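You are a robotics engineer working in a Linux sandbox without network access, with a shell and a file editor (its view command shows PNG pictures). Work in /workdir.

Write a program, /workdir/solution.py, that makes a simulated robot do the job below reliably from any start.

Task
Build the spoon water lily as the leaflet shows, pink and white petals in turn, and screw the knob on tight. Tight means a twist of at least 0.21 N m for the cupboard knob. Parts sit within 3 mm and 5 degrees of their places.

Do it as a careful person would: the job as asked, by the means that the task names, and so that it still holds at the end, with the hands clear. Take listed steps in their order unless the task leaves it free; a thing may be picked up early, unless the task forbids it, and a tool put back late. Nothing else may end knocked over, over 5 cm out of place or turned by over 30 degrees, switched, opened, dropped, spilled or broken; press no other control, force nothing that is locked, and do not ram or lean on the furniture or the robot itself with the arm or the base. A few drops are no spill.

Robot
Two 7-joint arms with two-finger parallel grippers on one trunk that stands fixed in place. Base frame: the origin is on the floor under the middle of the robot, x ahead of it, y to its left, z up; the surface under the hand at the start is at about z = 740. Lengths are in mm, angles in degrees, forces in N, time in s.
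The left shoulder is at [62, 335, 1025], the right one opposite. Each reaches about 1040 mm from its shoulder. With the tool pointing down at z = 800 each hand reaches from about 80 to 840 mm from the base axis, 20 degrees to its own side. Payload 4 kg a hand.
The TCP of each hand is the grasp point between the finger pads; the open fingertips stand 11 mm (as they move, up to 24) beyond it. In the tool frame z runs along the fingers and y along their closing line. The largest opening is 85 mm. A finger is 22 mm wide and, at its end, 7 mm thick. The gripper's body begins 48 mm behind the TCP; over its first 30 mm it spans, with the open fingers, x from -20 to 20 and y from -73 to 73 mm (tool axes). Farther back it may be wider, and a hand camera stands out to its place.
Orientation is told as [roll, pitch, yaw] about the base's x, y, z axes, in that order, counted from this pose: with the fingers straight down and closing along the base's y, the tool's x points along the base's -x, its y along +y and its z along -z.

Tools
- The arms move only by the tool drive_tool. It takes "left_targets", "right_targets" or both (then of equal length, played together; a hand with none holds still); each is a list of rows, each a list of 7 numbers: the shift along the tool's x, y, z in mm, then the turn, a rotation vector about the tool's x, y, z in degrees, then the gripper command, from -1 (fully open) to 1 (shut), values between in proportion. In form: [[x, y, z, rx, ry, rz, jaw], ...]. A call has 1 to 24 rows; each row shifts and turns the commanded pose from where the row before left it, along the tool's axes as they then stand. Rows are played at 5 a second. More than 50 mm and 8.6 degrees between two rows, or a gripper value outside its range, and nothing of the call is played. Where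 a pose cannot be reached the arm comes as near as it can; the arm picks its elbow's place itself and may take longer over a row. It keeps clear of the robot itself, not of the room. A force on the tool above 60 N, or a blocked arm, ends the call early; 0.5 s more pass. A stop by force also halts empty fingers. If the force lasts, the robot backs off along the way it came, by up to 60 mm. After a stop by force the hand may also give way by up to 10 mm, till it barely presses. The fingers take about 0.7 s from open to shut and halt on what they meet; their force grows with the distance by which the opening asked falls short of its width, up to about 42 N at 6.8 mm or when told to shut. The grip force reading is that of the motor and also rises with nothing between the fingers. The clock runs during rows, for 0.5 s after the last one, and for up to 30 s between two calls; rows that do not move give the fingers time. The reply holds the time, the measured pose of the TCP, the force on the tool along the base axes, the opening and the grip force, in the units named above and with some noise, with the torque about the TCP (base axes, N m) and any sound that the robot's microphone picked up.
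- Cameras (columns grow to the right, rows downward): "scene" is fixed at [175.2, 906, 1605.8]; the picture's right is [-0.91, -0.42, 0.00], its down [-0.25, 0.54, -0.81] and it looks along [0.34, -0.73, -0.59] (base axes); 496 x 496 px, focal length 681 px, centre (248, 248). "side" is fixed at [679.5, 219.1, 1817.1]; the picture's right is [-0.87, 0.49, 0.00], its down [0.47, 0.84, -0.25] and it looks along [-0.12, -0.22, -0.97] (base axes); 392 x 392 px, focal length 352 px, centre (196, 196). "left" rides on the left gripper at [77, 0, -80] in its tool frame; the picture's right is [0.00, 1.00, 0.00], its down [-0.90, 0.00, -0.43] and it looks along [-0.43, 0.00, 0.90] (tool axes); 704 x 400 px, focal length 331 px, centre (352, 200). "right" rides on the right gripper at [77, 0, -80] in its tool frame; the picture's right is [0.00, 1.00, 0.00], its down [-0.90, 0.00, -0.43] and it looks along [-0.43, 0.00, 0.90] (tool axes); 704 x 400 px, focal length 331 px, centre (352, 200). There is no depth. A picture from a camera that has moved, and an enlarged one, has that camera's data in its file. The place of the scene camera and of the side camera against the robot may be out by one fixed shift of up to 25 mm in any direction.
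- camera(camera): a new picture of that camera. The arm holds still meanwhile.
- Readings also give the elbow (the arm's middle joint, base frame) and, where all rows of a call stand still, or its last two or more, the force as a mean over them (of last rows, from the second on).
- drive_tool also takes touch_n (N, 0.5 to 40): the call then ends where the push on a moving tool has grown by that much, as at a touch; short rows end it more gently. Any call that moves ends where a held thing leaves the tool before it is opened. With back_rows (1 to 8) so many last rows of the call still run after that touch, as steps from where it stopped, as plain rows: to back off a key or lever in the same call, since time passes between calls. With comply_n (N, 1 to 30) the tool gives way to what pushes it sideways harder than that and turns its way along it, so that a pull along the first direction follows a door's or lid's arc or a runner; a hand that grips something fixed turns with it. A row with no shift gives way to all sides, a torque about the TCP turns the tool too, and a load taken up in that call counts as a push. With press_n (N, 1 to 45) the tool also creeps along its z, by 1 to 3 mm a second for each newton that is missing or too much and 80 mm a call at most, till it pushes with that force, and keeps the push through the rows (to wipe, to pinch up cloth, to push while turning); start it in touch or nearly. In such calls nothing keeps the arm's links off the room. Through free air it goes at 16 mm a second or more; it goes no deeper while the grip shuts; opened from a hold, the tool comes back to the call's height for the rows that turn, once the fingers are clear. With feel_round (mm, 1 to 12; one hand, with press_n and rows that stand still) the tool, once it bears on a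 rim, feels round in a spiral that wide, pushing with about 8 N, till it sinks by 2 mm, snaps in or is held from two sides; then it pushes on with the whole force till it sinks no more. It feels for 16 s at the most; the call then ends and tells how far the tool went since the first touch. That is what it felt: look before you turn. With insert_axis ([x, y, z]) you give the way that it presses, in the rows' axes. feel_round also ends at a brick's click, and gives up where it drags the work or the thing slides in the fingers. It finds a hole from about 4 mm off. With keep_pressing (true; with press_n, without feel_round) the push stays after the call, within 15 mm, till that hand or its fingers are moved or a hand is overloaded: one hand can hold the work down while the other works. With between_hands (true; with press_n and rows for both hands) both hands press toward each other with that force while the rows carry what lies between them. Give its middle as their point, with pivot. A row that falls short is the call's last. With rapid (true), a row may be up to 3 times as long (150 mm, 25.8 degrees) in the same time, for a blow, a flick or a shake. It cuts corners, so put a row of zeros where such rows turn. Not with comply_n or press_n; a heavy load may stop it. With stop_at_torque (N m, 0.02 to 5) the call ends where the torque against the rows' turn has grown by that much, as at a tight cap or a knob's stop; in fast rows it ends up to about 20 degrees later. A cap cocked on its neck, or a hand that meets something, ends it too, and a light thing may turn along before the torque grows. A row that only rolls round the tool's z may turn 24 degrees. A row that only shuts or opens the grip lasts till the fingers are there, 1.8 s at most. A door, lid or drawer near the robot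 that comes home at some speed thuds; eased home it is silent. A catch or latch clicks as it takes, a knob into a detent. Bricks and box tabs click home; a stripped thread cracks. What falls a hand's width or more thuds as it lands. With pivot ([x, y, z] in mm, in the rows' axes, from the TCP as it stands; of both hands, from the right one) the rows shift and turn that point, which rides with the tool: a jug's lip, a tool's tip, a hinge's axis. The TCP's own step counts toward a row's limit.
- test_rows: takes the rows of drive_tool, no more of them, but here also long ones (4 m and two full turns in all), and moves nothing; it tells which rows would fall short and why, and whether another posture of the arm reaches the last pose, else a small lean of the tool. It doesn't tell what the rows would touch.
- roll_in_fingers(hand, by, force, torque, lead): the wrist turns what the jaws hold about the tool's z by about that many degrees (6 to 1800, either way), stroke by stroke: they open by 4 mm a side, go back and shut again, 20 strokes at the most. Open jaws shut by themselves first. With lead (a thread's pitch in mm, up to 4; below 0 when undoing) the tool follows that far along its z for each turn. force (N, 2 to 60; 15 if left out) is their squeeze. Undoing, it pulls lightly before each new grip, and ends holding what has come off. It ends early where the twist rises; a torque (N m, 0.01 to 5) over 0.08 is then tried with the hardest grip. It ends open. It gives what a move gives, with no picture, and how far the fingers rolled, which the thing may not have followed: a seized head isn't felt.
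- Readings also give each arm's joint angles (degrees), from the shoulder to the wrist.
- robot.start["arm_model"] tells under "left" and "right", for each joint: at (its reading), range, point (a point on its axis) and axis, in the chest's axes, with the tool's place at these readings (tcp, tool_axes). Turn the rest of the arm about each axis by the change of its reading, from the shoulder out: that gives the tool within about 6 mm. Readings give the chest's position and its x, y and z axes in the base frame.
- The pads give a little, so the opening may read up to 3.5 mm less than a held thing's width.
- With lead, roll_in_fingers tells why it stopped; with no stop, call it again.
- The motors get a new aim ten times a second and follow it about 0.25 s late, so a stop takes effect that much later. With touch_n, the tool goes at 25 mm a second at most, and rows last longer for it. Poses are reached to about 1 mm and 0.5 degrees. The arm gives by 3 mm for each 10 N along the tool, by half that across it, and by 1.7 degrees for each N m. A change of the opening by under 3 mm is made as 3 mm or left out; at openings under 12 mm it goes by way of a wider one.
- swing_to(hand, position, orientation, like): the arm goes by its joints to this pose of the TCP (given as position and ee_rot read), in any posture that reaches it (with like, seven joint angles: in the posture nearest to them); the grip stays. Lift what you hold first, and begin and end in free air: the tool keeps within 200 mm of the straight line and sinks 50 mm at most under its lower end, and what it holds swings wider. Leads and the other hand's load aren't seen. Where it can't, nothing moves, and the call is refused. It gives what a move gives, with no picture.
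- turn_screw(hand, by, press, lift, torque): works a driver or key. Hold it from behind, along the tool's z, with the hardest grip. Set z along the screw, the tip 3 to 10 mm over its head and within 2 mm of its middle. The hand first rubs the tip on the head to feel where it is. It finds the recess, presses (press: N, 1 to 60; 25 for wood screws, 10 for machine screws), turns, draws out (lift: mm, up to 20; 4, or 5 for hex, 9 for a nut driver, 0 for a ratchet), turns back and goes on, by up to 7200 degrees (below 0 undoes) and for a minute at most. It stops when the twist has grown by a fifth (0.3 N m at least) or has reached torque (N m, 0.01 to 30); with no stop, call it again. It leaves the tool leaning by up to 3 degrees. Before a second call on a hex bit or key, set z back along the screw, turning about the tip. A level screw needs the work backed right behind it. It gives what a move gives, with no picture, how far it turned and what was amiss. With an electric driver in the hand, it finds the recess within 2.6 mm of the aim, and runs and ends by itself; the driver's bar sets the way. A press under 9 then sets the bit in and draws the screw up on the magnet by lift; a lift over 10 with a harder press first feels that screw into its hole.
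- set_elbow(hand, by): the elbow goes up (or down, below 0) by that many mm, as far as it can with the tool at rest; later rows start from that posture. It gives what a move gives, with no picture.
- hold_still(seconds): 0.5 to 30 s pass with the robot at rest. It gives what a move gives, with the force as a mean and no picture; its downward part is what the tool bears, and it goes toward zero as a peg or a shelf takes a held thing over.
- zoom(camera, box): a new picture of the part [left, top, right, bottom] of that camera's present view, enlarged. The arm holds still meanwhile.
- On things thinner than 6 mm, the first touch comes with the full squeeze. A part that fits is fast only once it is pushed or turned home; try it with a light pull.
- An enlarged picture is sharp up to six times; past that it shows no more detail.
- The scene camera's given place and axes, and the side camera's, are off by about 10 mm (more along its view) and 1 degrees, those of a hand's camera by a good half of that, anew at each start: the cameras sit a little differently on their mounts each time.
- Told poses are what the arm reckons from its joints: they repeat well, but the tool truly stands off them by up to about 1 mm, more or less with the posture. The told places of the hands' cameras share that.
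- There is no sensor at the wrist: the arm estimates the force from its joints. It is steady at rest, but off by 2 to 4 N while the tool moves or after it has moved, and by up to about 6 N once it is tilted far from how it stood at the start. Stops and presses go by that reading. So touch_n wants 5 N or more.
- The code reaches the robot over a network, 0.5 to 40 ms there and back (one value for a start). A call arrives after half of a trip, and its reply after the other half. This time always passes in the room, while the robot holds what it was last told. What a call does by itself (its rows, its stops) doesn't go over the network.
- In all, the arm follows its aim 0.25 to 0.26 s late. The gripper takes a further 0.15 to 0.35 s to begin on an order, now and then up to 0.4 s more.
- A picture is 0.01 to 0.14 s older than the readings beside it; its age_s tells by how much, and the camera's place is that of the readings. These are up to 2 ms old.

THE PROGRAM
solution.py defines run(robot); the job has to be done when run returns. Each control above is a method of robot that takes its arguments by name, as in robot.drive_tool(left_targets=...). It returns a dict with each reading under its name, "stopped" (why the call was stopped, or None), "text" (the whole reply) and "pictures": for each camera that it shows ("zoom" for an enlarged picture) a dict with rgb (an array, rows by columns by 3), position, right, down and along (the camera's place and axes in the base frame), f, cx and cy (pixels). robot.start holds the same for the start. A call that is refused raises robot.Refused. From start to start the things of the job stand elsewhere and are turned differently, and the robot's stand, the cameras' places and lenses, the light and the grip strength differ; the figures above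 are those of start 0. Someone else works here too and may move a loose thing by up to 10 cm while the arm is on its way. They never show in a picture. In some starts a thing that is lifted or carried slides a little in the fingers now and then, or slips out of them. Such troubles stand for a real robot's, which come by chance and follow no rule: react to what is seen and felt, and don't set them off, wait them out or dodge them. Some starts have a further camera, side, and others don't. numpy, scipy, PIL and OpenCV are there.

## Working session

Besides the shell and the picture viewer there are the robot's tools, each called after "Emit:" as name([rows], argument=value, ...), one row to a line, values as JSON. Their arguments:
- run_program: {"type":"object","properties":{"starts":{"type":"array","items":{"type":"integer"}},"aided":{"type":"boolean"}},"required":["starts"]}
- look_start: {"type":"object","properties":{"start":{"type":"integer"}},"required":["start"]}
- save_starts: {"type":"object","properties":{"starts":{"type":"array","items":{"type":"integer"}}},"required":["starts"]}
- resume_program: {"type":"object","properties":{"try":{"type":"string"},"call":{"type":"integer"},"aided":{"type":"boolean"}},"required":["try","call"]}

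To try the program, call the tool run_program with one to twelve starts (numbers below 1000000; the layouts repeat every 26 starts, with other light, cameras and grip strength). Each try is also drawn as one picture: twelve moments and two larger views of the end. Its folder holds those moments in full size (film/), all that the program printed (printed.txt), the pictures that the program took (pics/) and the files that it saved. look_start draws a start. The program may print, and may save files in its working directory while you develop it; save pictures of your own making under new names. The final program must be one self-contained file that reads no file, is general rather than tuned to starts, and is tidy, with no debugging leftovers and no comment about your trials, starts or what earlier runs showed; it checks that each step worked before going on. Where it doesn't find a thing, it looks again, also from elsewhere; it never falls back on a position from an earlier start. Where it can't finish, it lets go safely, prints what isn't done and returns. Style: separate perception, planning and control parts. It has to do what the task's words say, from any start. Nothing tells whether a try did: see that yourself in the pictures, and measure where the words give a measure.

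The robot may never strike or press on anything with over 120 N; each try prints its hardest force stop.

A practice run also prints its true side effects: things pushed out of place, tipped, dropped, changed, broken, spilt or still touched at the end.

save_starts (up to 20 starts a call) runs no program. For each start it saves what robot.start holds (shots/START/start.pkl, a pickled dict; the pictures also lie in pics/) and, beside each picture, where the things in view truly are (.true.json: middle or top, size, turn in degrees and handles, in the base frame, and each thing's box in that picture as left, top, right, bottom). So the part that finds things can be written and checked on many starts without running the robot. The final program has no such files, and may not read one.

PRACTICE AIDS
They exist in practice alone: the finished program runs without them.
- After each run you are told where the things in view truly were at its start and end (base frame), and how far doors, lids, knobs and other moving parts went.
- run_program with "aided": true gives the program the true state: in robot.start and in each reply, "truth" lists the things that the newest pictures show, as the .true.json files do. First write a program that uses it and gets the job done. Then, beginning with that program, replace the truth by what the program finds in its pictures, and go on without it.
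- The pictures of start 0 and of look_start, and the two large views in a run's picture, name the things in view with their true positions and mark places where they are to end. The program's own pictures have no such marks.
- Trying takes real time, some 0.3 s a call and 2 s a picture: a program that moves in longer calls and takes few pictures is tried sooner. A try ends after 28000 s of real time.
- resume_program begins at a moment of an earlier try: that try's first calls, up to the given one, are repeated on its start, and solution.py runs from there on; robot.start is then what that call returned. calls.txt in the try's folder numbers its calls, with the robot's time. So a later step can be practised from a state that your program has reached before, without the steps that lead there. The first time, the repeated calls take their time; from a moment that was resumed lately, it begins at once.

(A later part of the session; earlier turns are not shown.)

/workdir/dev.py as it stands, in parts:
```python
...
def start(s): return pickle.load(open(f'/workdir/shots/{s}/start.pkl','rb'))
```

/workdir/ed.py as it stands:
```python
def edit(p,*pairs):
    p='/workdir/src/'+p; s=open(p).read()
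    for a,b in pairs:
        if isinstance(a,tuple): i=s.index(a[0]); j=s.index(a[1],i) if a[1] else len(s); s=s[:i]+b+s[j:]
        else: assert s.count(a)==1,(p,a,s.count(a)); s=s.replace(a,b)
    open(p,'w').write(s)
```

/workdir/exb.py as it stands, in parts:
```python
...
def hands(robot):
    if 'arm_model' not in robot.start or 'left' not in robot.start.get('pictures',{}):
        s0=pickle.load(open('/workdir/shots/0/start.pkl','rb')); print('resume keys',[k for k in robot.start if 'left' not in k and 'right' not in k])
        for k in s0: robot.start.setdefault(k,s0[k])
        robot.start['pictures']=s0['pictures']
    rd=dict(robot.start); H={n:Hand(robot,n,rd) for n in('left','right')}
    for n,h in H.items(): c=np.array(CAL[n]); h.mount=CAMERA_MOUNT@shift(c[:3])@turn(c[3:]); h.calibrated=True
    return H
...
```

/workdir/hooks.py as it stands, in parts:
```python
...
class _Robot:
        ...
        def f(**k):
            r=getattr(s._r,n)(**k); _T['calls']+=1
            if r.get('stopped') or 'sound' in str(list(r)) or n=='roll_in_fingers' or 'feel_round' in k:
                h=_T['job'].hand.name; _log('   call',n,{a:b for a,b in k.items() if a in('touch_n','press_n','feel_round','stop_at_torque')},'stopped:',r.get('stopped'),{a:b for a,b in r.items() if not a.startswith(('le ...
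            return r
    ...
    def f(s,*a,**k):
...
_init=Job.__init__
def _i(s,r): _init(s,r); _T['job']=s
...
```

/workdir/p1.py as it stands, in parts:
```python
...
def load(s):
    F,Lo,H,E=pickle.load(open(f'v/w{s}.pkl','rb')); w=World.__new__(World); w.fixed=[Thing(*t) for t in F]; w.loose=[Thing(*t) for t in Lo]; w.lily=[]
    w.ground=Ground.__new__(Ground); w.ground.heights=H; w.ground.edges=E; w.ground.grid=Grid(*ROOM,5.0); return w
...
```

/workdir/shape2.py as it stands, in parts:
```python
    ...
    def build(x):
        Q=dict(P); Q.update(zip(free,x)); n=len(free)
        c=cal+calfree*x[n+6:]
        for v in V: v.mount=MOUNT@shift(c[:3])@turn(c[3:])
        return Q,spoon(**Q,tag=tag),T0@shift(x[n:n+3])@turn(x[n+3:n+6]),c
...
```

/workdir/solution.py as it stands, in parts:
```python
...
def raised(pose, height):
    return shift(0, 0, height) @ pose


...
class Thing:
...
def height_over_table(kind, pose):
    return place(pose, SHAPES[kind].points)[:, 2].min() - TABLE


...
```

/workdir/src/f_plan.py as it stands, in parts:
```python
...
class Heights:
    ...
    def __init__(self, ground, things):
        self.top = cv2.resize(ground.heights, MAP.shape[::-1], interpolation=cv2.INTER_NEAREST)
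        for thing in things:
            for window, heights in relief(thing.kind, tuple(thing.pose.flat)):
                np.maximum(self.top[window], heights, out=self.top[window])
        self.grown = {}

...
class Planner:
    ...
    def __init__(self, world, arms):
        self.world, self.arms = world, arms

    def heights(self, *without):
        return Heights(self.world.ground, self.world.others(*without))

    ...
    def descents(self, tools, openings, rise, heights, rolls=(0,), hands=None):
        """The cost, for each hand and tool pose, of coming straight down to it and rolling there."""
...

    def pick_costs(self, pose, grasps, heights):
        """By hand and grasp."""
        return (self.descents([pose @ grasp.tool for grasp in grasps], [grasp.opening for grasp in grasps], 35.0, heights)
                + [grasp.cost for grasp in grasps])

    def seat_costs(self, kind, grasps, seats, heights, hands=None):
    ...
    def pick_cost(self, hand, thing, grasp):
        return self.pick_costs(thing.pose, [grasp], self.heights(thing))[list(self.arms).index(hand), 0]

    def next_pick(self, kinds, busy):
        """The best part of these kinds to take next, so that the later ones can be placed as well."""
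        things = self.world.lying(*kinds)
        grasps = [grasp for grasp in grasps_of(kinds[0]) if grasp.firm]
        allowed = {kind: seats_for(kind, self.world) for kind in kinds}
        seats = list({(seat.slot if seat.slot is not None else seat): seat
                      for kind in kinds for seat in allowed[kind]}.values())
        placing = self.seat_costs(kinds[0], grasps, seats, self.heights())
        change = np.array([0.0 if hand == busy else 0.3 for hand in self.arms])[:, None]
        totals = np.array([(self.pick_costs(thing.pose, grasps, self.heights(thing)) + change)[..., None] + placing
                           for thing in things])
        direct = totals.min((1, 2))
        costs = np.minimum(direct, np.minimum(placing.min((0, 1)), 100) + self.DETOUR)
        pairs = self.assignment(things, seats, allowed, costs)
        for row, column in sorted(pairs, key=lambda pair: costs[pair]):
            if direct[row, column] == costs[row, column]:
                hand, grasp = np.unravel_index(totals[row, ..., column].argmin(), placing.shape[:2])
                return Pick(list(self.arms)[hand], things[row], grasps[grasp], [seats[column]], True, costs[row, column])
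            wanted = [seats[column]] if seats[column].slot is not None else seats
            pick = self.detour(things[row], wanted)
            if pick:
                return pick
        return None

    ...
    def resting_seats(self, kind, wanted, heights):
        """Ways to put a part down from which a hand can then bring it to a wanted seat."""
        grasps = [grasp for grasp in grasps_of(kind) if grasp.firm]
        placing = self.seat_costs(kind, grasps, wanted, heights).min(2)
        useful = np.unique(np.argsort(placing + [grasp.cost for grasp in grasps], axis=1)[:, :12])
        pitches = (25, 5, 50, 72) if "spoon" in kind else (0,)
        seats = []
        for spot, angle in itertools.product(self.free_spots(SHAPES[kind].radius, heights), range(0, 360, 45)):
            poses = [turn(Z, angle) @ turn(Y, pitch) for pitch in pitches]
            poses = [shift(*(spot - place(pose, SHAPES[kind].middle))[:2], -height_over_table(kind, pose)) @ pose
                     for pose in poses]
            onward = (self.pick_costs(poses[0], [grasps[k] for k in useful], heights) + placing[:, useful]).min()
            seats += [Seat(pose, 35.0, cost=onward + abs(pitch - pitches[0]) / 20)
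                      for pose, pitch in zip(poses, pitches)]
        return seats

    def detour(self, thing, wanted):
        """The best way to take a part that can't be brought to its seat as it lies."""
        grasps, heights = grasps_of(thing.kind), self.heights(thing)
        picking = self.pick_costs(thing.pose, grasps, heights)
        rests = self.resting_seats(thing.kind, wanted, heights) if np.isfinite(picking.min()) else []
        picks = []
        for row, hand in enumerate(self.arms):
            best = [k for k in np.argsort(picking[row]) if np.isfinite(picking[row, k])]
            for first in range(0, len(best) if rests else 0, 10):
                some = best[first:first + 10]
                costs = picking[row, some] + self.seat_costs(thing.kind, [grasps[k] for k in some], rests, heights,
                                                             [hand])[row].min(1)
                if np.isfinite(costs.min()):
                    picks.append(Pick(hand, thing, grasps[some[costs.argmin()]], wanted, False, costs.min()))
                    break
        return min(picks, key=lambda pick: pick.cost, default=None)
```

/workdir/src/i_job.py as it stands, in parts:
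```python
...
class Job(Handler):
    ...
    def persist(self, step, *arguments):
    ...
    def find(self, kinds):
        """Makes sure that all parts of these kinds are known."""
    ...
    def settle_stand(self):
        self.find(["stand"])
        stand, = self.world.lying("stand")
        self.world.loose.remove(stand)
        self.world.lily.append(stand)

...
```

```bash
cd /workdir && cat src/g_hand.py src/h_skills.py
```

```text
# ======================================================================================
# Control: one hand's moves, grip and camera
# ======================================================================================

class Setback(Exception):
    """A step has not worked; the job may go on after a new look."""


class Hand:
    """One arm of the robot, as it last reported itself."""

    def __init__(self, robot, name, readings):
        self.robot, self.name, self.readings = robot, name, readings
        self.arm = Arm(robot.start, name)
        self.mount, self.side = CAMERA_MOUNT, np.sign(PARKED[name][1])
        self.jaw = 1 - 2 * min(self.opening / WIDEST, 1)
        self.lens = robot.start["pictures"][name]

    def reading(self, what):
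        return self.readings[f"{self.name}_{what}"]

    @property
    def pose(self):
        return pose_from_reading(self.reading("position"), self.reading("ee_rot"))

    @property
    def posture(self):
        return np.array(self.reading("joint angles"))

    @property
    def opening(self):
        return float(self.reading("width"))

    @property
    def force(self):
        return np.array(self.reading("force"))

    def call(self, control, **arguments):
        reply = getattr(self.robot, control)(**arguments)
        self.readings.update(reply)
        return reply

    def play(self, rows, **options):
        """Plays rows of six numbers with the present grip; returns why they were stopped, if so."""
        rows = [[*map(float, row), self.jaw] for row in rows]
        for first in range(0, len(rows), 24):
            reply = self.call("drive_tool", **{f"{self.name}_targets": rows[first:first + 24]}, **options)
            if reply["stopped"]:
                return reply["stopped"]
        return None

    def line(self, target, pace=30.0, still=0, **options):
        """Moves the tool straight to a pose, by at most pace mm a row, then rests some rows."""
        way = inverse(self.pose) @ target
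        count = int(max(np.linalg.norm(way[:3, 3]) / pace, np.linalg.norm(rotation_vector(way)) / 7)) + 1
        stations = [blend(np.eye(4), way, k / count) for k in range(count + 1)]
        steps = [inverse(a) @ b for a, b in zip(stations, stations[1:])]
        return self.play([[*step[:3, 3], *rotation_vector(step)] for step in steps] + [[0] * 6] * still, **options)

    def settle(self, target, point=(0, 0, 0), tolerance=0.4):
        """Corrects the tool's pose till a point that rides on it is where the target puts it."""
        for _ in range(5):
            miss = np.linalg.norm(place(self.pose, point) - place(target, point))
            if miss < tolerance and np.linalg.norm(rotation_vector(inverse(self.pose) @ target)) < 0.6:
                break
            self.line(blend(self.pose, target, 1.0 if miss > 2 else 0.75), pace=10, still=2)

    def move(self, target, **options):
        """A straight move that should meet nothing."""
        if np.linalg.norm(target - self.pose) > 0.05:
            stopped = self.line(target, **options)
            if stopped:
                raise Setback(f"a move was stopped: {stopped}")

    def swing(self, postures, target):
        """Goes by the joints through some postures; the last one is at the target."""
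        poses = [*self.arm.forward(np.array(postures))[0][:-1], target]
        for posture, pose in zip(postures, poses):
            position, orientation = reading_from_pose(pose)
            try:
                stopped = self.call("swing_to", hand=self.name, position=position, orientation=orientation,
                                    like=posture.tolist())["stopped"]
            except self.robot.Refused as refusal:
                raise Setback(f"a swing was refused: {refusal}") from None
            if stopped:
                raise Setback(f"a swing was stopped: {stopped}")

    def rest(self, seconds=0.5):
        self.call("hold_still", seconds=seconds)

    def grip(self, opening):
        jaw = float(np.clip(1 - 2 * opening / WIDEST, -1, 1))
        if jaw != self.jaw:
            self.jaw = jaw
            self.play([[0] * 6])

    def view_from(self, picture, tool=None):
        return View(picture, self.pose if tool is None else tool, self.mount, fingers_solid(round(self.opening)))

    def look(self, points=None, margin=6.0):
        """A picture of the hand's camera, enlarged on the given points with a margin in mm."""
        self.rest()
        whole = self.view_from(self.lens)
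        if points is not None:
            pixels = np.clip(whole.project(points), 0, whole.size)
            span = np.ptp(pixels, axis=0) + 2 * margin * whole.scale_at(np.mean(points, axis=0))
            size = whole.size * max((span / whole.size).max(), 1 / 6)
            if size[0] < 0.9 * whole.size[0]:
                first = np.clip((pixels.min(0) + pixels.max(0) - size) / 2, 0, whole.size - size)
                box = [*first.tolist(), *(first + size).tolist()]
                return self.view_from(self.robot.zoom(camera=self.name, box=box)["pictures"]["zoom"])
        return self.view_from(self.robot.camera(camera=self.name)["pictures"][self.name])

    def look_sharply(self):
        """The whole picture of the hand's camera, put together from enlarged quarters."""
        self.rest()
        picture = self.robot.camera(camera=self.name)["pictures"][self.name]
        height, width = np.array(picture["rgb"].shape[:2]) // 2
        boxes = [np.array([left, top, left + width, top + height]).tolist() for top in (0, height) for left in (0, width)]
        tiles = [self.robot.zoom(camera=self.name, box=box)["pictures"]["zoom"] for box in boxes]
        return self.view_from(sharpened(picture, tiles))


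# ======================================================================================
# Control: getting about and looking round
# ======================================================================================

def expect(condition, otherwise):
    if not condition:
        raise Setback(otherwise)


class Mover:
    """Moves one hand at a time over the table; the other one waits at its side."""

    # for each hand: y of the camera, and y of the middle of its picture
    STATIONS = {"right": ((-390, -465), (-220, -240), (-40, -40)), "left": ((470, 520), (280, 295), (100, 100))}
    # height, yaw, and the angles aside and up at which a thing shows
    ORBIT = ((245, 90, 0, 0), (245, 80, 28, 12), (420, 0, 0, 15), (245, 0, 28, 12), (245, 0, -28, 12),
             (245, -75, 0, 15))

    def __init__(self, robot):
        readings = dict(robot.start)
        self.hands = {name: Hand(robot, name, readings) for name in PARKED}
        self.world, self.hand = World(), self.hands["left"]
        self.planner = Planner(self.world, {name: hand.arm for name, hand in self.hands.items()})

    def router(self):
        body = hand_points(round(self.hand.opening), True)
        if self.world.held:
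            body = np.vstack([body, self.world.held.points])
        return Router(self.hand.arm, body, self.planner.heights())

    def rise(self):
        """Lifts the hand to cruising height."""
        top = self.router().overhead([self.hand.pose])
        self.hand.move(top[0] if top else raised(self.hand.pose, 60))

    def travel(self, *path):
        """Brings the hand to cruising height over the beginning of a path."""
        self.rise()
        router = self.router()
        top = router.overhead(path)
        postures = top and router.swings(self.hand.posture, top[1])
        expect(postures, "the arm finds no way there")
        self.hand.swing(postures, top[0])

    def lower(self, tool):
        self.hand.move(tool, pace=10, touch_n=14)

    def go_to_best(self, tools, costs=0.0):
        """Goes to the best of some poses in the free air; returns whether it reaches any."""
        tool = self.router().nearest(tools, self.hand.posture, costs)
        if tool is not None:
            self.travel(tool)
        return tool is not None

    def park(self):
        place_at_side = shift(PARKED[self.hand.name])
        if np.linalg.norm((place_at_side - self.hand.pose)[:3, 3]) > 10:
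            expect(self.go_to_best([place_at_side @ turn(Z, yaw) @ TOOL_DOWN for yaw in (-90, 90, 180)]),
                   "the hand can't be parked")

    def use(self, name):
        if name != self.hand.name:
            self.park()
            self.hand = self.hands[name]

    def station_view(self, y, middle):
        camera = camera_pose([520, y, TABLE + 410], [600, middle, TABLE], self.hand.side * Y)
        self.travel(camera @ inverse(CAMERA_MOUNT))
        return self.hand.look_sharply()

    def calibrate(self):
        """Measures where the camera sits on the hand, by looking at one thing with the wrist turned many ways."""
        for station in self.STATIONS[self.hand.name][1:] * 2:
            view = self.station_view(*station)
            found = [thing for thing, _ in sightings(view, ["pink spoon", "teaspoon", "large hub", "small hub"], [])]
            found.sort(key=lambda thing: np.linalg.norm(thing.centre[:2] - [540, 200 * self.hand.side]) / 800
                       - thing.score)
            if found and self.calibrate_on(found[0]):
                return
        raise Setback(f"the {self.hand.name} camera could not be calibrated")

    def calibrate_on(self, thing):
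        hand, marks, miss = self.hand, [], np.inf
        for height, yaw, aside, up in self.ORBIT:
            if self.go_to_best([looking_down(thing.centre, height, hand.side * yaw - 90, hand.side * aside, up)]):
                view = hand.look(thing.points, 25)
                guesses = [shift(offset) @ thing.pose for offset in corners((-10, 0, 10), (-10, 0, 10), [0])]
                fit = best_fit(thing.solid, guesses, [view], [8, 8, 8, 2, 2, 4], (3, 1.5, 0.8, 0.4, 0.3))
                if fit.score > FOUND:
                    seen = inverse(view.camera) @ fit.pose
                    marks.append((view.tool, place(seen, centre_of(thing.kind))))
                    hand.mount, miss = fit_mount(marks)
                    thing.pose = view.tool @ hand.mount @ seen
        if len(marks) < len(self.ORBIT) - 1 or miss > 0.7:
            hand.mount = CAMERA_MOUNT
        return hand.mount is not CAMERA_MOUNT

    def survey(self):
        views = []
        for name, stations in self.STATIONS.items():
            self.use(name)
            self.rise()
            self.hand.grip(WIDEST)
            if self.hand.mount is CAMERA_MOUNT:
                self.calibrate()
            views += [self.station_view(*station) for station in stations]
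        self.world.survey(views)

    def look_over(self, point, height=290.0):
        """Reviews the things round a point from about straight above it."""
        self.rise()
        self.hand.grip(WIDEST)
        inward = unit((self.hand.arm.shoulder - point) * [1, 1, 0])
        options = list(itertools.product((0, 60, 120, 200), range(0, 360, 45)))
        tools = [camera_pose(point + height * Z + back * inward, point, turn(Z, yaw)[:3, 0]) @ turn(X, -8)
                 @ inverse(CAMERA_MOUNT) for back, yaw in options]
        if self.go_to_best(tools, np.array(options)[:, 0] / 200):
            self.world.review([self.hand.look_sharply()])


# ======================================================================================
# Control: taking parts, building them in and putting them down
# ======================================================================================

class Handler(Mover):
    HOVER, NEAR = 35.0, 13.0

    def __init__(self, robot):
        super().__init__(robot)
        self.grasp = None
        self.lost_at = None     # where a thing was last known to be

    def obstacles(self, *without):
        """All that may hide something from the camera at present."""
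        held = self.world.held
        load = [(held.solid, self.hand.pose @ held.pose)] if held and held not in without else []
        return as_obstacles(self.world.others(*without)) + load

    def lose(self, thing, why):
        self.lost_at = thing.centre
        self.world.loose.remove(thing)
        raise Setback(f"the {thing.kind} {why}")

    def take(self, pick):
        self.use(pick.hand)
        hand, world, thing, grasp = self.hand, self.world, pick.thing, pick.grasp
        planned = self.planner.pick_cost(hand.name, thing, grasp)
        self.rise()
        hand.grip(WIDEST)
        self.travel(raised(thing.pose @ grasp.tool, self.HOVER), thing.pose @ grasp.tool)
        self.lost_at = thing.centre
        world.review([hand.look()])
        expect(thing in world.loose, f"the {thing.kind} is no longer where it was")
        hand.grip(grasp.opening)
        self.close_in(thing, grasp)
        expect(self.planner.pick_cost(hand.name, thing, grasp) < max(planned + 1, Planner.DETOUR),
               f"there is less room round the {thing.kind} than it seemed")
        tool = thing.pose @ grasp.tool
        hand.settle(grasp.backed(tool, 8), fingertip(grasp.width) * Z)
        hand.line(tool, pace=2, still=1, touch_n=7)
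        if np.linalg.norm((hand.pose - tool)[:3, 3]) > 2.5:
            self.lose(thing, "can't be reached: the fingers met something")
        hand.grip(0)
        if not -3.5 < hand.opening - grasp.width < 2.5:
            hand.grip(grasp.opening)
            hand.move(grasp.backed(hand.pose, self.NEAR))
            self.lose(thing, "is not between the fingers as it should be")
        world.loose.remove(thing)
        world.held, self.grasp = Thing(thing.kind, inverse(hand.pose) @ thing.pose), grasp
        hand.move(raised(hand.pose, self.HOVER), pace=15)
        self.check_hold()

    def close_in(self, thing, grasp):
        """Comes down to just before a thing, measuring it on the way."""
        self.lower(raised(grasp.backed(thing.pose @ grasp.tool, self.NEAR), self.HOVER - self.NEAR))
        views = [self.hand.look(thing.points, 10)]
        seen = refit_lying(thing, views[0], views, (2, 1, 0.5, 0.3), self.world.others(thing))
        if seen.score < FOUND:
            self.lose(thing, "is no longer where it was")
        if "spoon" in thing.kind and gap_between(thing, seen.pose) > 8:
            thing.pose = seen.pose
            raise Setback(f"the {thing.kind} lies otherwise than it seemed")
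        thing.pose = seen.pose if "spoon" in thing.kind else shift((seen.pose - thing.pose)[:3, 3]) @ thing.pose
        self.lower(grasp.backed(thing.pose @ grasp.tool, self.NEAR))
        views.append(self.hand.look(thing.points))
        if fit_solid(thing.solid, thing.pose, views[1:], lying_slack(thing.kind, 1), (1, 0.5),
                     self.obstacles(thing)).score < 0.35:
            self.lose(thing, "is no longer where it was")
        thing.pose = fit_solid(thing.solid, thing.pose, views, lying_slack(thing.kind, 1.5), (1.5, 0.7, 0.4, 0.3),
                               self.obstacles(thing)).pose

    def check_hold(self):
        """Measures how the held thing sits in the fingers."""
        hand, held = self.hand, self.world.held
        view = hand.look(place(hand.pose, held.points), 8)
        expect(self.is_holding(), f"the {held.kind} has slipped out")
        tips = shift(0, 0, fingertip(self.grasp.width) - 3)
        for shifts, angles in (([0], [0]), ((-5, 0, 5), (-24, -12, 0, 12, 24))):
            guesses = [hand.pose @ shift(x, 0, z) @ tips @ turn(Y, angle) @ inverse(tips) @ held.pose
                       for x, z, angle in itertools.product(shifts, shifts, angles)]
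            fit = best_fit(held.solid, guesses, [view], [2, 2, 2, 3, 4, 3], (2, 1, 0.5, 0.3), self.obstacles(held))
            if fit.score > 0.65:
                break
        expect(fit.score > 0.35, f"the {held.kind} is hard to see in the fingers")
        held.pose = inverse(hand.pose) @ fit.pose

    def is_holding(self):
        return self.hand.opening > max(self.grasp.width - 5, 1.0)

    def tool_for(self, seat, height=0.0):
        return raised(seat.pose, height) @ inverse(self.world.held.pose)

    def height_over(self, seat):
        return (self.hand.pose @ self.world.held.pose - seat.pose)[2, 3]

    def choose_seat(self, seats):
        return self.planner.best_seat(self.hand.name, self.world.held, self.grasp.width, seats)

    def let_go(self, rise):
        """Opens the fingers and backs away; returns the thing at the place where it was left."""
        hand, thing = self.hand, Thing(self.world.held.kind, self.hand.pose @ self.world.held.pose)
        hand.grip(max(self.grasp.width + 6, 14))
        self.world.held, self.lost_at = None, thing.centre
        hand.move(self.grasp.backed(hand.pose, self.NEAR), pace=5)
        hand.move(raised(hand.pose, rise - self.NEAR), pace=15)
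        return thing

    def put_down(self, wanted):
        """Lays the held thing on a free spot, so that it can be taken anew for a wanted seat."""
        kind = self.world.held.kind
        seat = self.choose_seat(self.planner.resting_seats(kind, wanted, self.planner.heights()))
        expect(seat, f"there is no place to put the {kind} down")
        self.travel(self.tool_for(seat, seat.rise), self.tool_for(seat))
        self.lower(self.tool_for(seat, seat.rise))
        self.check_hold()
        self.hand.move(self.tool_for(seat, 10), pace=10, touch_n=10)
        self.hand.line(self.tool_for(seat, 0.3), pace=2, still=1, touch_n=6)
        thing = self.let_go(self.HOVER)
        self.look_over(thing.centre)

    def peek(self, seat):
        """Looks past the held thing at the place where it is to go in; returns that view."""
        hand, base, router = self.hand, seat.base, self.router()
        top = router.overhead([self.tool_for(seat, seat.rise), self.tool_for(seat)])
        expect(top, "the arm finds no way to the lily")
        mouth = place(seat.pose, ring(5, seat.entry, 8))
        body = place(base.pose, base.solid.pieces[0].points[::3]) + 3 * Z
        offsets = np.vstack([np.zeros(3), *(ring(radius, 0, 8) for radius in (30, 55, 80))])
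        costs = []
        for offset in offsets:
            view = hand.view_from(hand.lens, shift(offset) @ top[0])
            others = [(self.world.held.solid, view.tool @ self.world.held.pose)]
            costs.append(np.linalg.norm(offset) / 150 - 2 * view.shows(body, others, 3).mean()
                         - 2 * view.shows(mouth, others + as_obstacles(self.world.built("large hub", "small hub")), -0.5).mean())
        expect(self.go_to_best([shift(offset) @ top[0] for offset in offsets], np.array(costs)),
               "the arm finds no way to the lily")
        view = hand.look(base.points, 10)
        self.measure_base(base, [view], 3.0)
        return view

    def measure_base(self, base, views, doubt):
        slack = doubt * np.array([1, 1, 0.3, 0.05, 0.05, 1.5])
        fit = fit_solid(base.solid, base.pose, views, slack, (doubt, 1, 0.5, 0.3), self.obstacles(base))
        expect(fit.score > 0.35, f"the {base.kind} is not where it was")
        self.world.move_lily(base, fit.pose)

    def seat_now(self, slots):
        """The best seat for the held part, rather in one of these slots."""
        seats = seats_for(self.world.held.kind, self.world)
        for seat in seats:
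            seat.cost = 0.0 if seat.slot in slots else 3.0
        return self.choose_seat(seats)

    def build_in(self, wanted):
        """Puts the held part into the lily; returns whether it can be brought there as it is held."""
        slots = [seat.slot for seat in wanted]
        seat = self.seat_now(slots)
        if seat:
            self.peek(seat)
            self.check_hold()
            seat = self.seat_now([seat.slot])
        if not seat:
            return False
        self.approach(seat)
        seat = self.insert(seat)
        if self.world.held.kind == "knob":
            self.screw_on(seat)
        else:
            self.confirm(self.let_go(self.HOVER), seat)
        return True

    def approach(self, seat):
        hover = self.tool_for(seat, seat.rise)
        top = self.router().overhead([hover, self.tool_for(seat)])
        expect(top, "the arm finds no way to the lily")
        if np.linalg.norm(rotation_vector(inverse(self.hand.pose) @ top[0])) < 15:
            self.hand.move(top[0], pace=20)
        else:
            self.travel(hover, self.tool_for(seat))
        self.lower(hover)

    def insert(self, seat):
        """Brings the held part down into its seat; returns that seat as last measured."""
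        hand, held, base = self.hand, self.world.held, seat.base
        for attempt in range(3):
            self.check_hold()
            if seat.slot is not None:
                self.measure_base(base, [hand.look(base.points)], 1.0)
                seat = slot_seat(base, seat.slot)
            hand.move(self.tool_for(seat, seat.entry + 3), pace=10, touch_n=10)
            hand.settle(self.tool_for(seat, seat.entry + 3), held.pose[:3, 3])
            hand.line(self.tool_for(seat, -4), pace=3, touch_n=7)
            expect(self.is_holding(), f"the {held.kind} has slipped out")
            if attempt and self.height_over(seat) > 1.5:
                hand.play([[0] * 6] * 5, press_n=8, feel_round=3, insert_axis=(-hand.pose[2, :3]).tolist())
            if self.height_over(seat) < 1.5:
                return seat
            hand.move(raised(hand.pose, seat.rise - self.height_over(seat)), pace=8)
        raise Setback(f"the {held.kind} does not go in")

    def confirm(self, thing, seat):
        """Checks that a part has stayed in its seat."""
        fit = fit_solid(thing.solid, seat.pose, [self.hand.look(thing.points)], [1.5, 1.5, 1.5, 2, 3, 3],
                        (2, 1, 0.5, 0.3), self.obstacles())
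        off = inverse(seat.pose) @ fit.pose
        expect(fit.score > 0.35 and np.linalg.norm(off[:3, 3]) < 3 and tilt_of(off) < 6,
               f"the {thing.kind} does not sit in its place")
        thing.pose = fit.pose if seat.slot is not None else seat.pose @ turn(Z, heading(off[:, 0]))
        self.world.lily.append(thing)

    def screw_on(self, seat):
        """Turns the knob down till it is tight."""
        hand = self.hand
        knob, self.world.held = self.world.held, None
        for _ in range(6):
            stopped = hand.call("roll_in_fingers", hand=hand.name, by=1800, force=15, torque=0.3, lead=1.0)["stopped"]
            if stopped:
                break
        hand.jaw = 1 - 2 * hand.opening / WIDEST
        self.world.lily.append(Thing("knob", hand.pose @ knob.pose))
        hand.grip(45)
        hand.move(raised(hand.pose, self.HOVER), pace=10)
```

```bash
cd /workdir && cat src/i_job.py hooks.py build.py ed.py dev.py p1.py
```

```text
# ======================================================================================
# The job
# ======================================================================================

class GiveUp(Exception):
    """The job can't be finished."""


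class Job(Handler):
    """The leaflet's steps in their order."""

    STEPS = (["tin"], ["large hub"], ["pink spoon", "white spoon"], ["small hub"], ["teaspoon"], ["disc"], ["knob"])
    PATIENCE = 12               # tries for one part

    def lacking(self, kinds):
        return [kind for kind in kinds if len(self.world.built(kind)) < LOOKS[kind].count]

    def do(self):
        self.persist(self.survey)
        self.persist(self.settle_stand)
        for kinds in self.STEPS:
            while self.lacking(kinds):
                self.persist(self.add_part, self.lacking(kinds))
        self.persist(self.park)

    def persist(self, step, *arguments):
        for _ in range(self.PATIENCE):
            try:
                return step(*arguments)
            except Setback as setback:
                print(f"Trying again: {setback}.")
                self.recover()
        raise GiveUp("a step keeps failing")

    def recover(self):
        self.hand.rest(1.0)
        if self.world.held and not self.is_holding():
            self.lost_at = place(self.hand.pose, self.world.held.centre) * [1, 1, 0] + (TABLE + 10) * Z
            self.world.held = None

    def find(self, kinds):
        """Makes sure that all parts of these kinds are known."""
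        if self.lost_at is not None and self.world.missing():
            point, self.lost_at = self.lost_at, None
            self.look_over(point)
        if set(kinds) & set(self.world.missing()):
            self.survey()
        for kind in set(kinds) & set(self.world.missing()):
            raise Setback(f"a {kind} is nowhere to be seen")

    def settle_stand(self):
        self.find(["stand"])
        stand, = self.world.lying("stand")
        self.world.loose.remove(stand)
        self.world.lily.append(stand)

    def add_part(self, kinds):
        """Builds one part in, if need be by way of better places on the table."""
        for _ in range(4):
            if self.world.held:
                wanted, direct = seats_for(self.world.held.kind, self.world), self.grasp.firm
            else:
                self.find(kinds)
                pick = self.planner.next_pick(kinds, self.hand.name)
                if not pick:
                    raise GiveUp(f"no {kinds[0]} can be taken")
                self.take(pick)
                wanted, direct = pick.seats, pick.direct
            if direct and self.build_in(wanted):
                return
            self.put_down(wanted)
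        raise Setback("a part has been moved about in vain")


def run(robot):
    job = Job(robot)
    try:
        job.do()
        print("The lily is built and its knob is tight.")
    except GiveUp as reason:
        print(f"Stopped: {reason}. Not built in: {', '.join(job.lacking(sum(job.STEPS, [])))}.")
import pickle,time,os,traceback,builtins
np.set_printoptions(precision=2,suppress=True,linewidth=200)
_LOG=open('log.txt','w'); _T={'calls':0,'job':None,'n':0,'fit':None}
def _log(*a):
    j=_T['job']; builtins.print(f"[{_T['calls']} {j.hand.readings['time_s'] if j else 0:.0f}s]",*a,file=_LOG,flush=True)
def print(*a): _log('PRINT',*a); builtins.print(f"[{_T['calls']}]",*[str(x)[:110] for x in a])
def _pd(p): return f"{p[:3,3].round(1)} yaw{heading(p[:,0]):.1f} tilt{tilt_of(p):.1f}"
class _Robot:
    def __init__(s,r): s._r=r; s.start=r.start; s.Refused=r.Refused
    def __getattr__(s,n):
        def f(**k):
            r=getattr(s._r,n)(**k); _T['calls']+=1
            if r.get('stopped') or 'sound' in str(list(r)) or n=='roll_in_fingers' or 'feel_round' in k:
                h=_T['job'].hand.name; _log('   call',n,{a:b for a,b in k.items() if a in('touch_n','press_n','feel_round','stop_at_torque')},'stopped:',r.get('stopped'),{a:b for a,b in r.items() if not a.startswith(('left','right','chest')) and a not in('text','pictures','stopped','time_s','truth')},r.get(h+'_position'),r.get(h+'_force'),r.get(h+'_width'),r.get(h+'_ft_torque'))
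            return r
        return f
def _draw(view,solid,pose,tag):
    img=view.rgb[:,:,::-1].copy(); l,d,o,t=solid.visible_edges(place(inverse(pose),view.eye),1.5); P=place(pose,l)
    for u in view.project(P[view.shows(P)]): cv2.circle(img,(int(u[0]*16),int(u[1]*16)),10,(0,255,0),-1,cv2.LINE_AA,4)
    os.makedirs('fit',exist_ok=True); cv2.imwrite(f"fit_{_T['calls']:04d}_{tag}.jpg",img,[1,80])
_fs,_bf=fit_solid,best_fit
def fit_solid(solid,pose,views,*a,**k):
    f=_fs(solid,pose,views,*a,**k); _T['fit']=(solid,views[-1],f); return f
def best_fit(solid,poses,views,*a,**k):
    f=_bf(solid,poses,views,*a,**k); _T['fit']=(solid,views[-1],f); return f
def _wrap(cls,name,before=None,after=None,pic=False):
    old=getattr(cls,name)
    def f(s,*a,**k):
        b=before(s,*a,**k) if before else None; t=time.process_time()
        try: r=old(s,*a,**k)
        except Setback:
            if pic and _T['fit']: so,v,ft=_T['fit']; _draw(v,so,ft.pose,name+'_FAIL'); _log('  ',name,'FAIL score %.2f n%d'%(ft.score,ft.count),_pd(ft.pose))
            raise
        sc=''
        if pic: so,v,ft=_T['fit']; sc='score %.2f n%d'%(ft.score,ft.count); _draw(v,so,ft.pose,name)
        if after: _log('  ',name,after(s,b,r,*a,**k),sc,'cpu%.0f'%(time.process_time()-t) if time.process_time()-t>3 else '')
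        return r
    setattr(cls,name,f)
def _dd(a,b): d=inverse(a)@b; return f"d={d[:3,3]} r={rotation_vector(d).round(1)}"
def _gd(g,T): u=-g.tool[:3,2]; return 'pitch%.0f roll%.0f w%.0f lean%.0f'%(np.degrees(np.arctan2(u[0],u[2])),np.degrees(np.arcsin(u[1])),g.width,angle_between(T[:3,2],-Z))
def _state(j):
    w=j.world; pickle.dump({'fixed':[(t.kind,t.pose,t.score) for t in w.fixed],'loose':[(t.kind,t.pose,t.score) for t in w.loose],'lily':[(t.kind,t.pose,t.score) for t in w.lily],'H':w.ground.heights.astype(np.int16),'E':w.ground.edges,'mounts':{n:h.mount for n,h in j.hands.items()},'hand':j.hand.name},open(f"state_{_T['calls']:04d}.pkl",'wb'))
_wrap(Job,'take',lambda s,p:(_log('TAKE',p.hand,p.thing.kind,_pd(p.thing.pose),_gd(p.grasp,p.thing.pose@p.grasp.tool),'direct' if p.direct else 'RELAY','slot',p.seats[0].slot,'cost %.1f'%p.cost),_state(s)),lambda s,b,r,p:f'width {s.hand.opening}')
_wrap(Job,'close_in',lambda s,t,g:t.pose,lambda s,b,r,t,g:_dd(b,t.pose),True)
_wrap(Job,'check_hold',lambda s:s.world.held.pose,lambda s,b,r:_dd(b,s.world.held.pose),True)
_wrap(Job,'measure_base',lambda s,t,*a:t.pose,lambda s,b,r,t,*a:_dd(b,t.pose),True)
_wrap(Job,'insert',None,lambda s,b,r,seat:'slot %s lean %.0f '%(r.slot,angle_between(s.hand.pose[:3,2],-Z))+_dd(r.pose,s.hand.pose@s.world.held.pose)+f' F={s.hand.force}')
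_wrap(Job,'confirm',None,lambda s,b,r,t,seat:_dd(seat.pose,_T['fit'][2].pose),True)
_wrap(Job,'put_down',None,lambda s,b,r,*a:_pd(s.world.loose[-1].pose)+f' {s.world.missing()}')
_wrap(Job,'calibrate_on',None,lambda s,b,r,t:f'{t.kind} {_pd(t.pose)} {r} {_dd(CAMERA_MOUNT,s.hand.mount)} miss {_T.get("miss")}')
_fm=fit_mount
def fit_mount(m): r=_fm(m); _T['miss']=(len(m),round(r[1],2)); return r
_wrap(Job,'survey',None,lambda s,b,r:f'missing {s.world.missing()}')
_wrap(Job,'look_over',None,lambda s,b,r,p,*a:f'{p} missing {s.world.missing()}')
_init=Job.__init__
def _i(s,r): _init(s,r); _T['job']=s
Job.__init__=_i
_run=run
def run(robot):
    try: _run(_Robot(robot))
    except Exception: _log(traceback.format_exc()); raise
    finally: _state(_T['job']); _log('END cpu %.0f'%time.process_time())
import sys,glob
src=''.join(open(f).read() for f in sorted(glob.glob('/workdir/src/*.py')))
open('/workdir/solution.py','w').write(src+''.join('\n\n'+open(f).read() for f in sys.argv[1:]))
compile(open('/workdir/solution.py').read(),'s','exec')
def edit(p,*pairs):
    p='/workdir/src/'+p; s=open(p).read()
    for a,b in pairs:
        if isinstance(a,tuple): i=s.index(a[0]); j=s.index(a[1],i) if a[1] else len(s); s=s[:i]+b+s[j:]
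        else: assert s.count(a)==1,(p,a,s.count(a)); s=s.replace(a,b)
    open(p,'w').write(s)
import glob,pickle
from mont import mont
exec(''.join(open(f).read() for f in sorted(glob.glob('/workdir/src/*.py'))))
np.set_printoptions(precision=2,suppress=True,linewidth=170)
def draw(view,solid,pose,col=(0,255,0),img=None,sp=1.0):
    img=view.rgb[:,:,::-1].copy() if img is None else img
    l,d,o,t=solid.visible_edges(place(inverse(pose),view.eye),sp); P=place(pose,l)
    for u in view.project(P[view.shows(P)]): cv2.circle(img,(int(u[0]*16),int(u[1]*16)),8,col,-1,cv2.LINE_AA,4)
    return img
def start(s): return pickle.load(open(f'/workdir/shots/{s}/start.pkl','rb'))
from dev import *
import sys,time
def load(s):
    F,Lo,H,E=pickle.load(open(f'v/w{s}.pkl','rb')); w=World.__new__(World); w.fixed=[Thing(*t) for t in F]; w.loose=[Thing(*t) for t in Lo]; w.lily=[]
    w.ground=Ground.__new__(Ground); w.ground.heights=H; w.ground.edges=E; w.ground.grid=Grid(*ROOM,5.0); return w
def gdesc(p):
    T=p.thing.pose@p.grasp.tool; u=-p.grasp.tool[:3,2]
    return 'pitch %4.0f roll %3.0f w%2.0f lean %2.0f'%(np.degrees(np.arctan2(u[0],u[2])),np.degrees(np.arcsin(u[1])),p.grasp.width,angle_between(T[:3,2],-Z))
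def sim(s,verbose=True):
    w=load(s); st=start(s); P=Planner(w,{h:Arm(st,h) for h in('left','right')}); busy='left'
    stand,=w.lying('stand'); w.loose.remove(stand); w.lily.append(stand); out=[]; t0=time.time()
    for kinds in(['tin'],['large hub'],['pink spoon','white spoon'],['small hub'],['teaspoon'],['disc'],['knob']):
        for n in range(24):
            if not w.lying(*kinds): break
            t=time.time(); p=P.next_pick(kinds,busy)
            if p is None: out.append(f'STUCK {kinds} {[t.middle.round() for t in w.lying(*kinds)]}'); print(s,' '.join(out)); return
            if verbose: print(s,p.hand[0],p.thing.kind,p.thing.middle.round(),gdesc(p),'direct' if p.direct else 'RELAY','slot',p.seats[0].slot,'cost %.1f %.1fs'%(p.cost,time.time()-t),flush=True)
            out.append(f"{p.hand[0] if p.direct else p.hand[0].upper()+'*'}{p.cost:.1f}")
            w.loose.remove(p.thing); busy=p.hand
            if p.direct: w.lily.append(Thing(p.thing.kind,p.seats[0].pose))
            else:
                H=P.heights(); R=P.resting_seats(p.thing.kind,p.seats,H); c=P.seat_costs(p.thing.kind,[p.grasp],R,H)[list(P.arms).index(p.hand),0]; k=c.argmin()
                w.loose.append(Thing(p.thing.kind,R[k-k%4 if 'spoon' in p.thing.kind else k].pose))
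                if verbose: print('     to',R[k].pose[:3,3],'tilt %.0f'%tilt_of(R[k].pose))
        else: out.append('LOOP'); break
        out.append('|')
    print(s,' '.join(out),'%.0fs'%(time.time()-t0),flush=True)
if __name__=='__main__':
    if sys.argv[1]=='v': print(len(hand_points(20)),len(hand_points(20,True)),{k:(len(grasps_of(k)),sum(g.firm for g in grasps_of(k))) for k in('pink spoon','teaspoon','tin','disc')})
    for s in sys.argv[2:]: sim(int(s),sys.argv[1]=='v')
```

View /workdir/runs/025_start0/fit_0122_close_in.jpg

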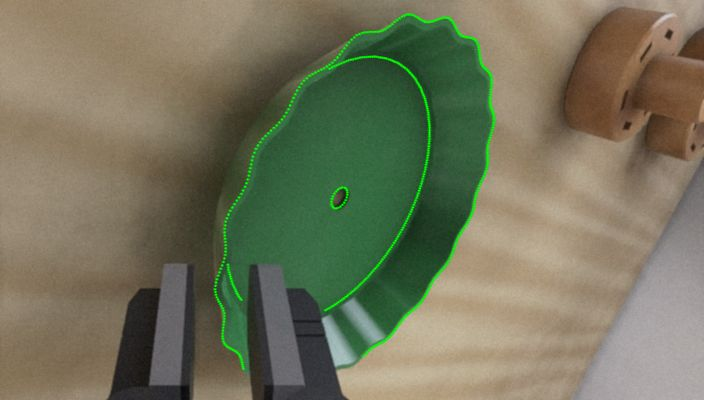

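```bash
cd /workdir && cat runs/025_start2/log.txt | cut -c1-220; cat runs/025_start0/printed.txt | head -30; cat truth.py wm.py mont.py
```

```text
[32 57s]    calibrate_on teaspoon [ 573.2 -271.1  744.7] yaw43.1 tilt28.5 True d=[-1.93  2.4  10.39] r=[-0.4 -0.5 -0.5] miss (6, np.float64(0.19))  
[78 123s]    calibrate_on pink spoon [677.2  20.5 743.4] yaw68.0 tilt23.0 False d=[0. 0. 0.] r=[0. 0. 0.] miss (4, np.float64(0.27))  
[108 173s]    calibrate_on pink spoon [498.3 115.5 742.4] yaw-148.2 tilt23.0 True d=[ 1.32 -8.15 -2.61] r=[-0.7  0.5  0. ] miss (6, np.float64(0.36))  
[130 191s]    survey missing []  cpu50
[130 191s] TAKE left tin [ 523.1 -286.6  740.8] yaw36.3 tilt0.5 pitch31 roll20 w4 lean36 direct slot None cost 0.1
[141 241s]    close_in d=[-1.01 -0.23 -1.3 ] r=[0.1 0.2 0. ] score 0.67 n1121 
[141 241s] PRINT Trying again: there is less room round the tin than it seemed.
[142 243s] PRINT Stopped: no tin can be taken. Not built in: tin, large hub, pink spoon, white spoon, small hub, teaspoon, disc, knob.
[142 243s] END cpu 52
[122] Trying again: there is less room round the tin than it seemed.
[123] Stopped: no tin can be taken. Not built in: tin, large hub, pink spoon, white spoon, small hub, teaspoon, disc
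import json,glob
def truth(s):
    T={}
    for f in glob.glob(f'/workdir/shots/{s}/pics/*.true.json'):
        for t in json.load(open(f))['things']:
            T[(t['name'],tuple(t['centre']))]=t
    return sorted(T.values(),key=lambda t:t['name'])
if __name__=='__main__':
    for s in range(26):
        print('start',s)
        for t in truth(s): print('   ',t['name'],t['centre'],t['size'],t['yaw'],t['tilt'],{k:v for k,v in t.items() if k not in('name','centre','size','yaw','tilt','box','foot_top_z')})
from p1 import *
COL={'pink spoon':(180,105,255),'white spoon':(255,255,255),'teaspoon':(200,50,120),'tin':(0,160,0),'knob':(0,120,255),'disc':(0,220,220),'stand':(30,30,30),'large hub':(60,110,170),'small hub':(60,110,170)}
def topmap(w,k=1.0,extra=None):
    H=cv2.resize(w.ground.heights,(int(1800*k),int(1000*k)),interpolation=cv2.INTER_NEAREST)
    img=np.full(H.shape+(3,),(140,180,205),np.uint8); img[H>0]=(0,0,160); img[H>500]=(60,60,60)
    def px(p): return ((p[:,[1,0]]-ROOM[0][[1,0]])*k).astype(np.int32)
    for t in sorted(w.things,key=lambda t:t.points[:,2].min()):
        for pc in t.solid.pieces:
            h=cv2.convexHull(px(place(t.pose,pc.points))); cv2.fillConvexPoly(img,h,COL.get(t.kind,(130,130,130)) if pc.tag!='steel' else (200,200,200)); cv2.polylines(img,[h],True,(0,0,0) if tilt_of(t.pose)<90 else (0,0,255),1)
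    for p in extra or []: cv2.circle(img,tuple(px(np.array([p]))[0].tolist()),3,(255,0,0),-1)
    return img[::-1,::-1][int(80*k):int(850*k),int(250*k):int(1600*k)]
if __name__=='__main__':
    cv2.imwrite('v/top.png',np.vstack([np.hstack([topmap(load(s),.7) for s in r]) for r in((4,9),(11,21))]))
import sys, cv2, numpy as np
def mont(files, out, cols=2, scale=1.0, labels=True):
    ims=[cv2.imread(f) if isinstance(f,str) else f for f in files]
    h=max(i.shape[0] for i in ims); w=max(i.shape[1] for i in ims)
    rows=(len(ims)+cols-1)//cols
    M=np.zeros((rows*h,cols*w,3),np.uint8)
    for k,i in enumerate(ims):
        r,c=divmod(k,cols); M[r*h:r*h+i.shape[0],c*w:c*w+i.shape[1]]=i
        if labels and isinstance(files[k],str):
            cv2.putText(M,'/'.join(files[k].split('/')[-3::2]),(c*w+4,r*h+14),0,0.45,(0,255,255),1)
    if scale!=1: M=cv2.resize(M,None,fx=scale,fy=scale,interpolation=cv2.INTER_AREA if scale<1 else cv2.INTER_CUBIC)
    cv2.imwrite(out,M)
if __name__=='__main__':
    mont(sys.argv[4:],sys.argv[1],int(sys.argv[2]),float(sys.argv[3]))
```

View /workdir/runs/025_start0/film.png

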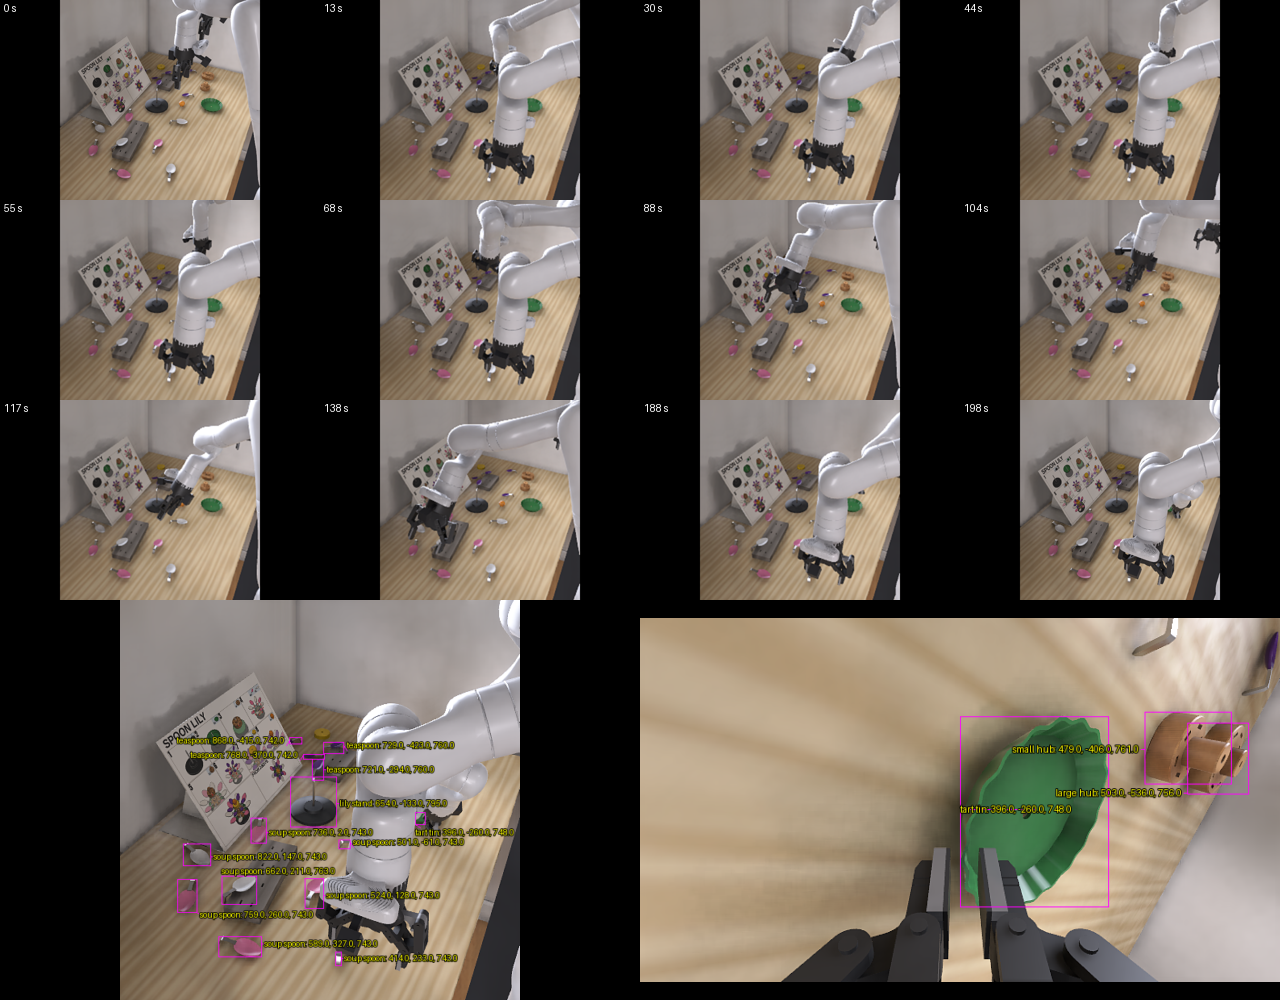

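```bash
cd /workdir
cat > build.py <<'EOF'
import sys,glob,pickle,base64,zlib,re
src=''.join(open(f).read() for f in sorted(glob.glob('/workdir/src/*.py')))
extra=''
st=[a for a in sys.argv[1:] if a.endswith('.pkl')]
if len(sys.argv)>1:
    blob=None
    if st:
        S=pickle.load(open(st[0],'rb')); S['calls']=int(re.findall(r'state_(\d+)',st[0])[0])
        blob=base64.b64encode(zlib.compress(pickle.dumps(S))).decode()
    extra=f'\n\n_RESUME={blob!r}\n'
open('/workdir/solution.py','w').write(src+extra+''.join('\n\n'+open(f).read() for f in sys.argv[1:] if f.endswith('.py')))
compile(open('/workdir/solution.py').read(),'s','exec')
EOF
python - <<'EOF'
from ed import edit
edit('f_plan.py',
('''    def pick_costs(self, pose, grasps, heights):
        """By hand and grasp."""
        return (self.descents([pose @ grasp.tool for grasp in grasps], [grasp.opening for grasp in grasps], 35.0, heights)
                + [grasp.cost for grasp in grasps])
''','''    def pick_costs(self, thing, grasps, heights):
        """By hand and grasp."""
        pose = raised(thing.pose, max(-height_over_table(thing.kind, thing.pose), 0))
        tools, openings = [pose @ grasp.tool for grasp in grasps], [grasp.opening for grasp in grasps]
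        return self.descents(tools, openings, 35.0, heights) + [grasp.cost for grasp in grasps]
'''),
('self.pick_costs(thing.pose, [grasp], ','self.pick_costs(thing, [grasp], '),
('self.pick_costs(thing.pose, grasps, self.heights(thing))','self.pick_costs(thing, grasps, self.heights(thing))'),
('self.pick_costs(poses[0], [grasps[k] for k in useful], heights)','self.pick_costs(Thing(kind, poses[0]), [grasps[k] for k in useful], heights)'),
('self.pick_costs(thing.pose, grasps, heights)','self.pick_costs(thing, grasps, heights)'))
s=open('hooks.py').read()
s=s.replace("""'hand':j.hand.name},""","""'hand':j.hand.name,'start':{k:(v if k!='pictures' else {n:{a:(b if a!='rgb' else b*0) for a,b in p.items()} for n,p in v.items() if n in('left','right')}) for k,v in j.hand.robot.start.items()} if 0 else _T['start']},""")
s=s.replace("""def __init__(s,r): s._r=r; s.start=r.start; s.Refused=r.Refused""","""def __init__(s,r):
        s._r=r; s.start=dict(r.start); s.Refused=r.Refused
        if _S: s.start.update(arm_model=_S['start']['arm_model'],pictures={n:{**p,'rgb':np.zeros((400,704,3),np.uint8)} for n,p in _S['start']['pictures'].items()}); s.start={**_S['start'],**s.start}; s.start.update(r.hold_still(seconds=0.5) if 'left_position' not in r.start else {}) 
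        _T['start']={**{k:v for k,v in s.start.items() if k not in('pictures','truth')},'pictures':{n:{a:b for a,b in p.items() if a!='rgb'} for n,p in s.start['pictures'].items() if n in('left','right')}}""")
s=s.replace("import pickle,time,os,traceback,builtins\n","import pickle,time,os,traceback,builtins,zlib,base64\n_S=pickle.loads(zlib.decompress(base64.b64decode(_RESUME))) if _RESUME else None\n")
s=s.replace("_T={'calls':0,","_T={'calls':_S['calls'] if _S else 0,")
s=s.replace("""{k:(v if k!='pictures' else {n:{a:(b if a!='rgb' else b*0) for a,b in p.items()} for n,p in v.items() if n in('left','right')}) for k,v in j.hand.robot.start.items()} if 0 else _T['start']""","_T['start']")
s=s.replace("def _i(s,r): _init(s,r); _T['job']=s\n","""def _i(s,r):
    _init(s,r); _T['job']=s
    if _S:
        w=s.world; w.fixed,w.loose,w.lily=([Thing(*t) for t in _S[k]] for k in('fixed','loose','lily')); w.ground.heights=_S['H'].astype(np.float32); w.ground.edges=_S['E']
        for n,h in s.hands.items(): h.mount=_S['mounts'][n]
        s.hand=s.hands[_S['hand']]; s.begin=lambda:None
""")
open('hooks.py','w').write(s)
edit('i_job.py',('''        self.persist(self.survey)
        self.persist(self.settle_stand)
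''','''        self.persist(self.begin)
'''),('''    def settle_stand(self):
        self.find(["stand"])
''','''    def begin(self):
        self.find(["stand"])
'''))
EOF
python build.py hooks.py
```

```text
(no output)
```

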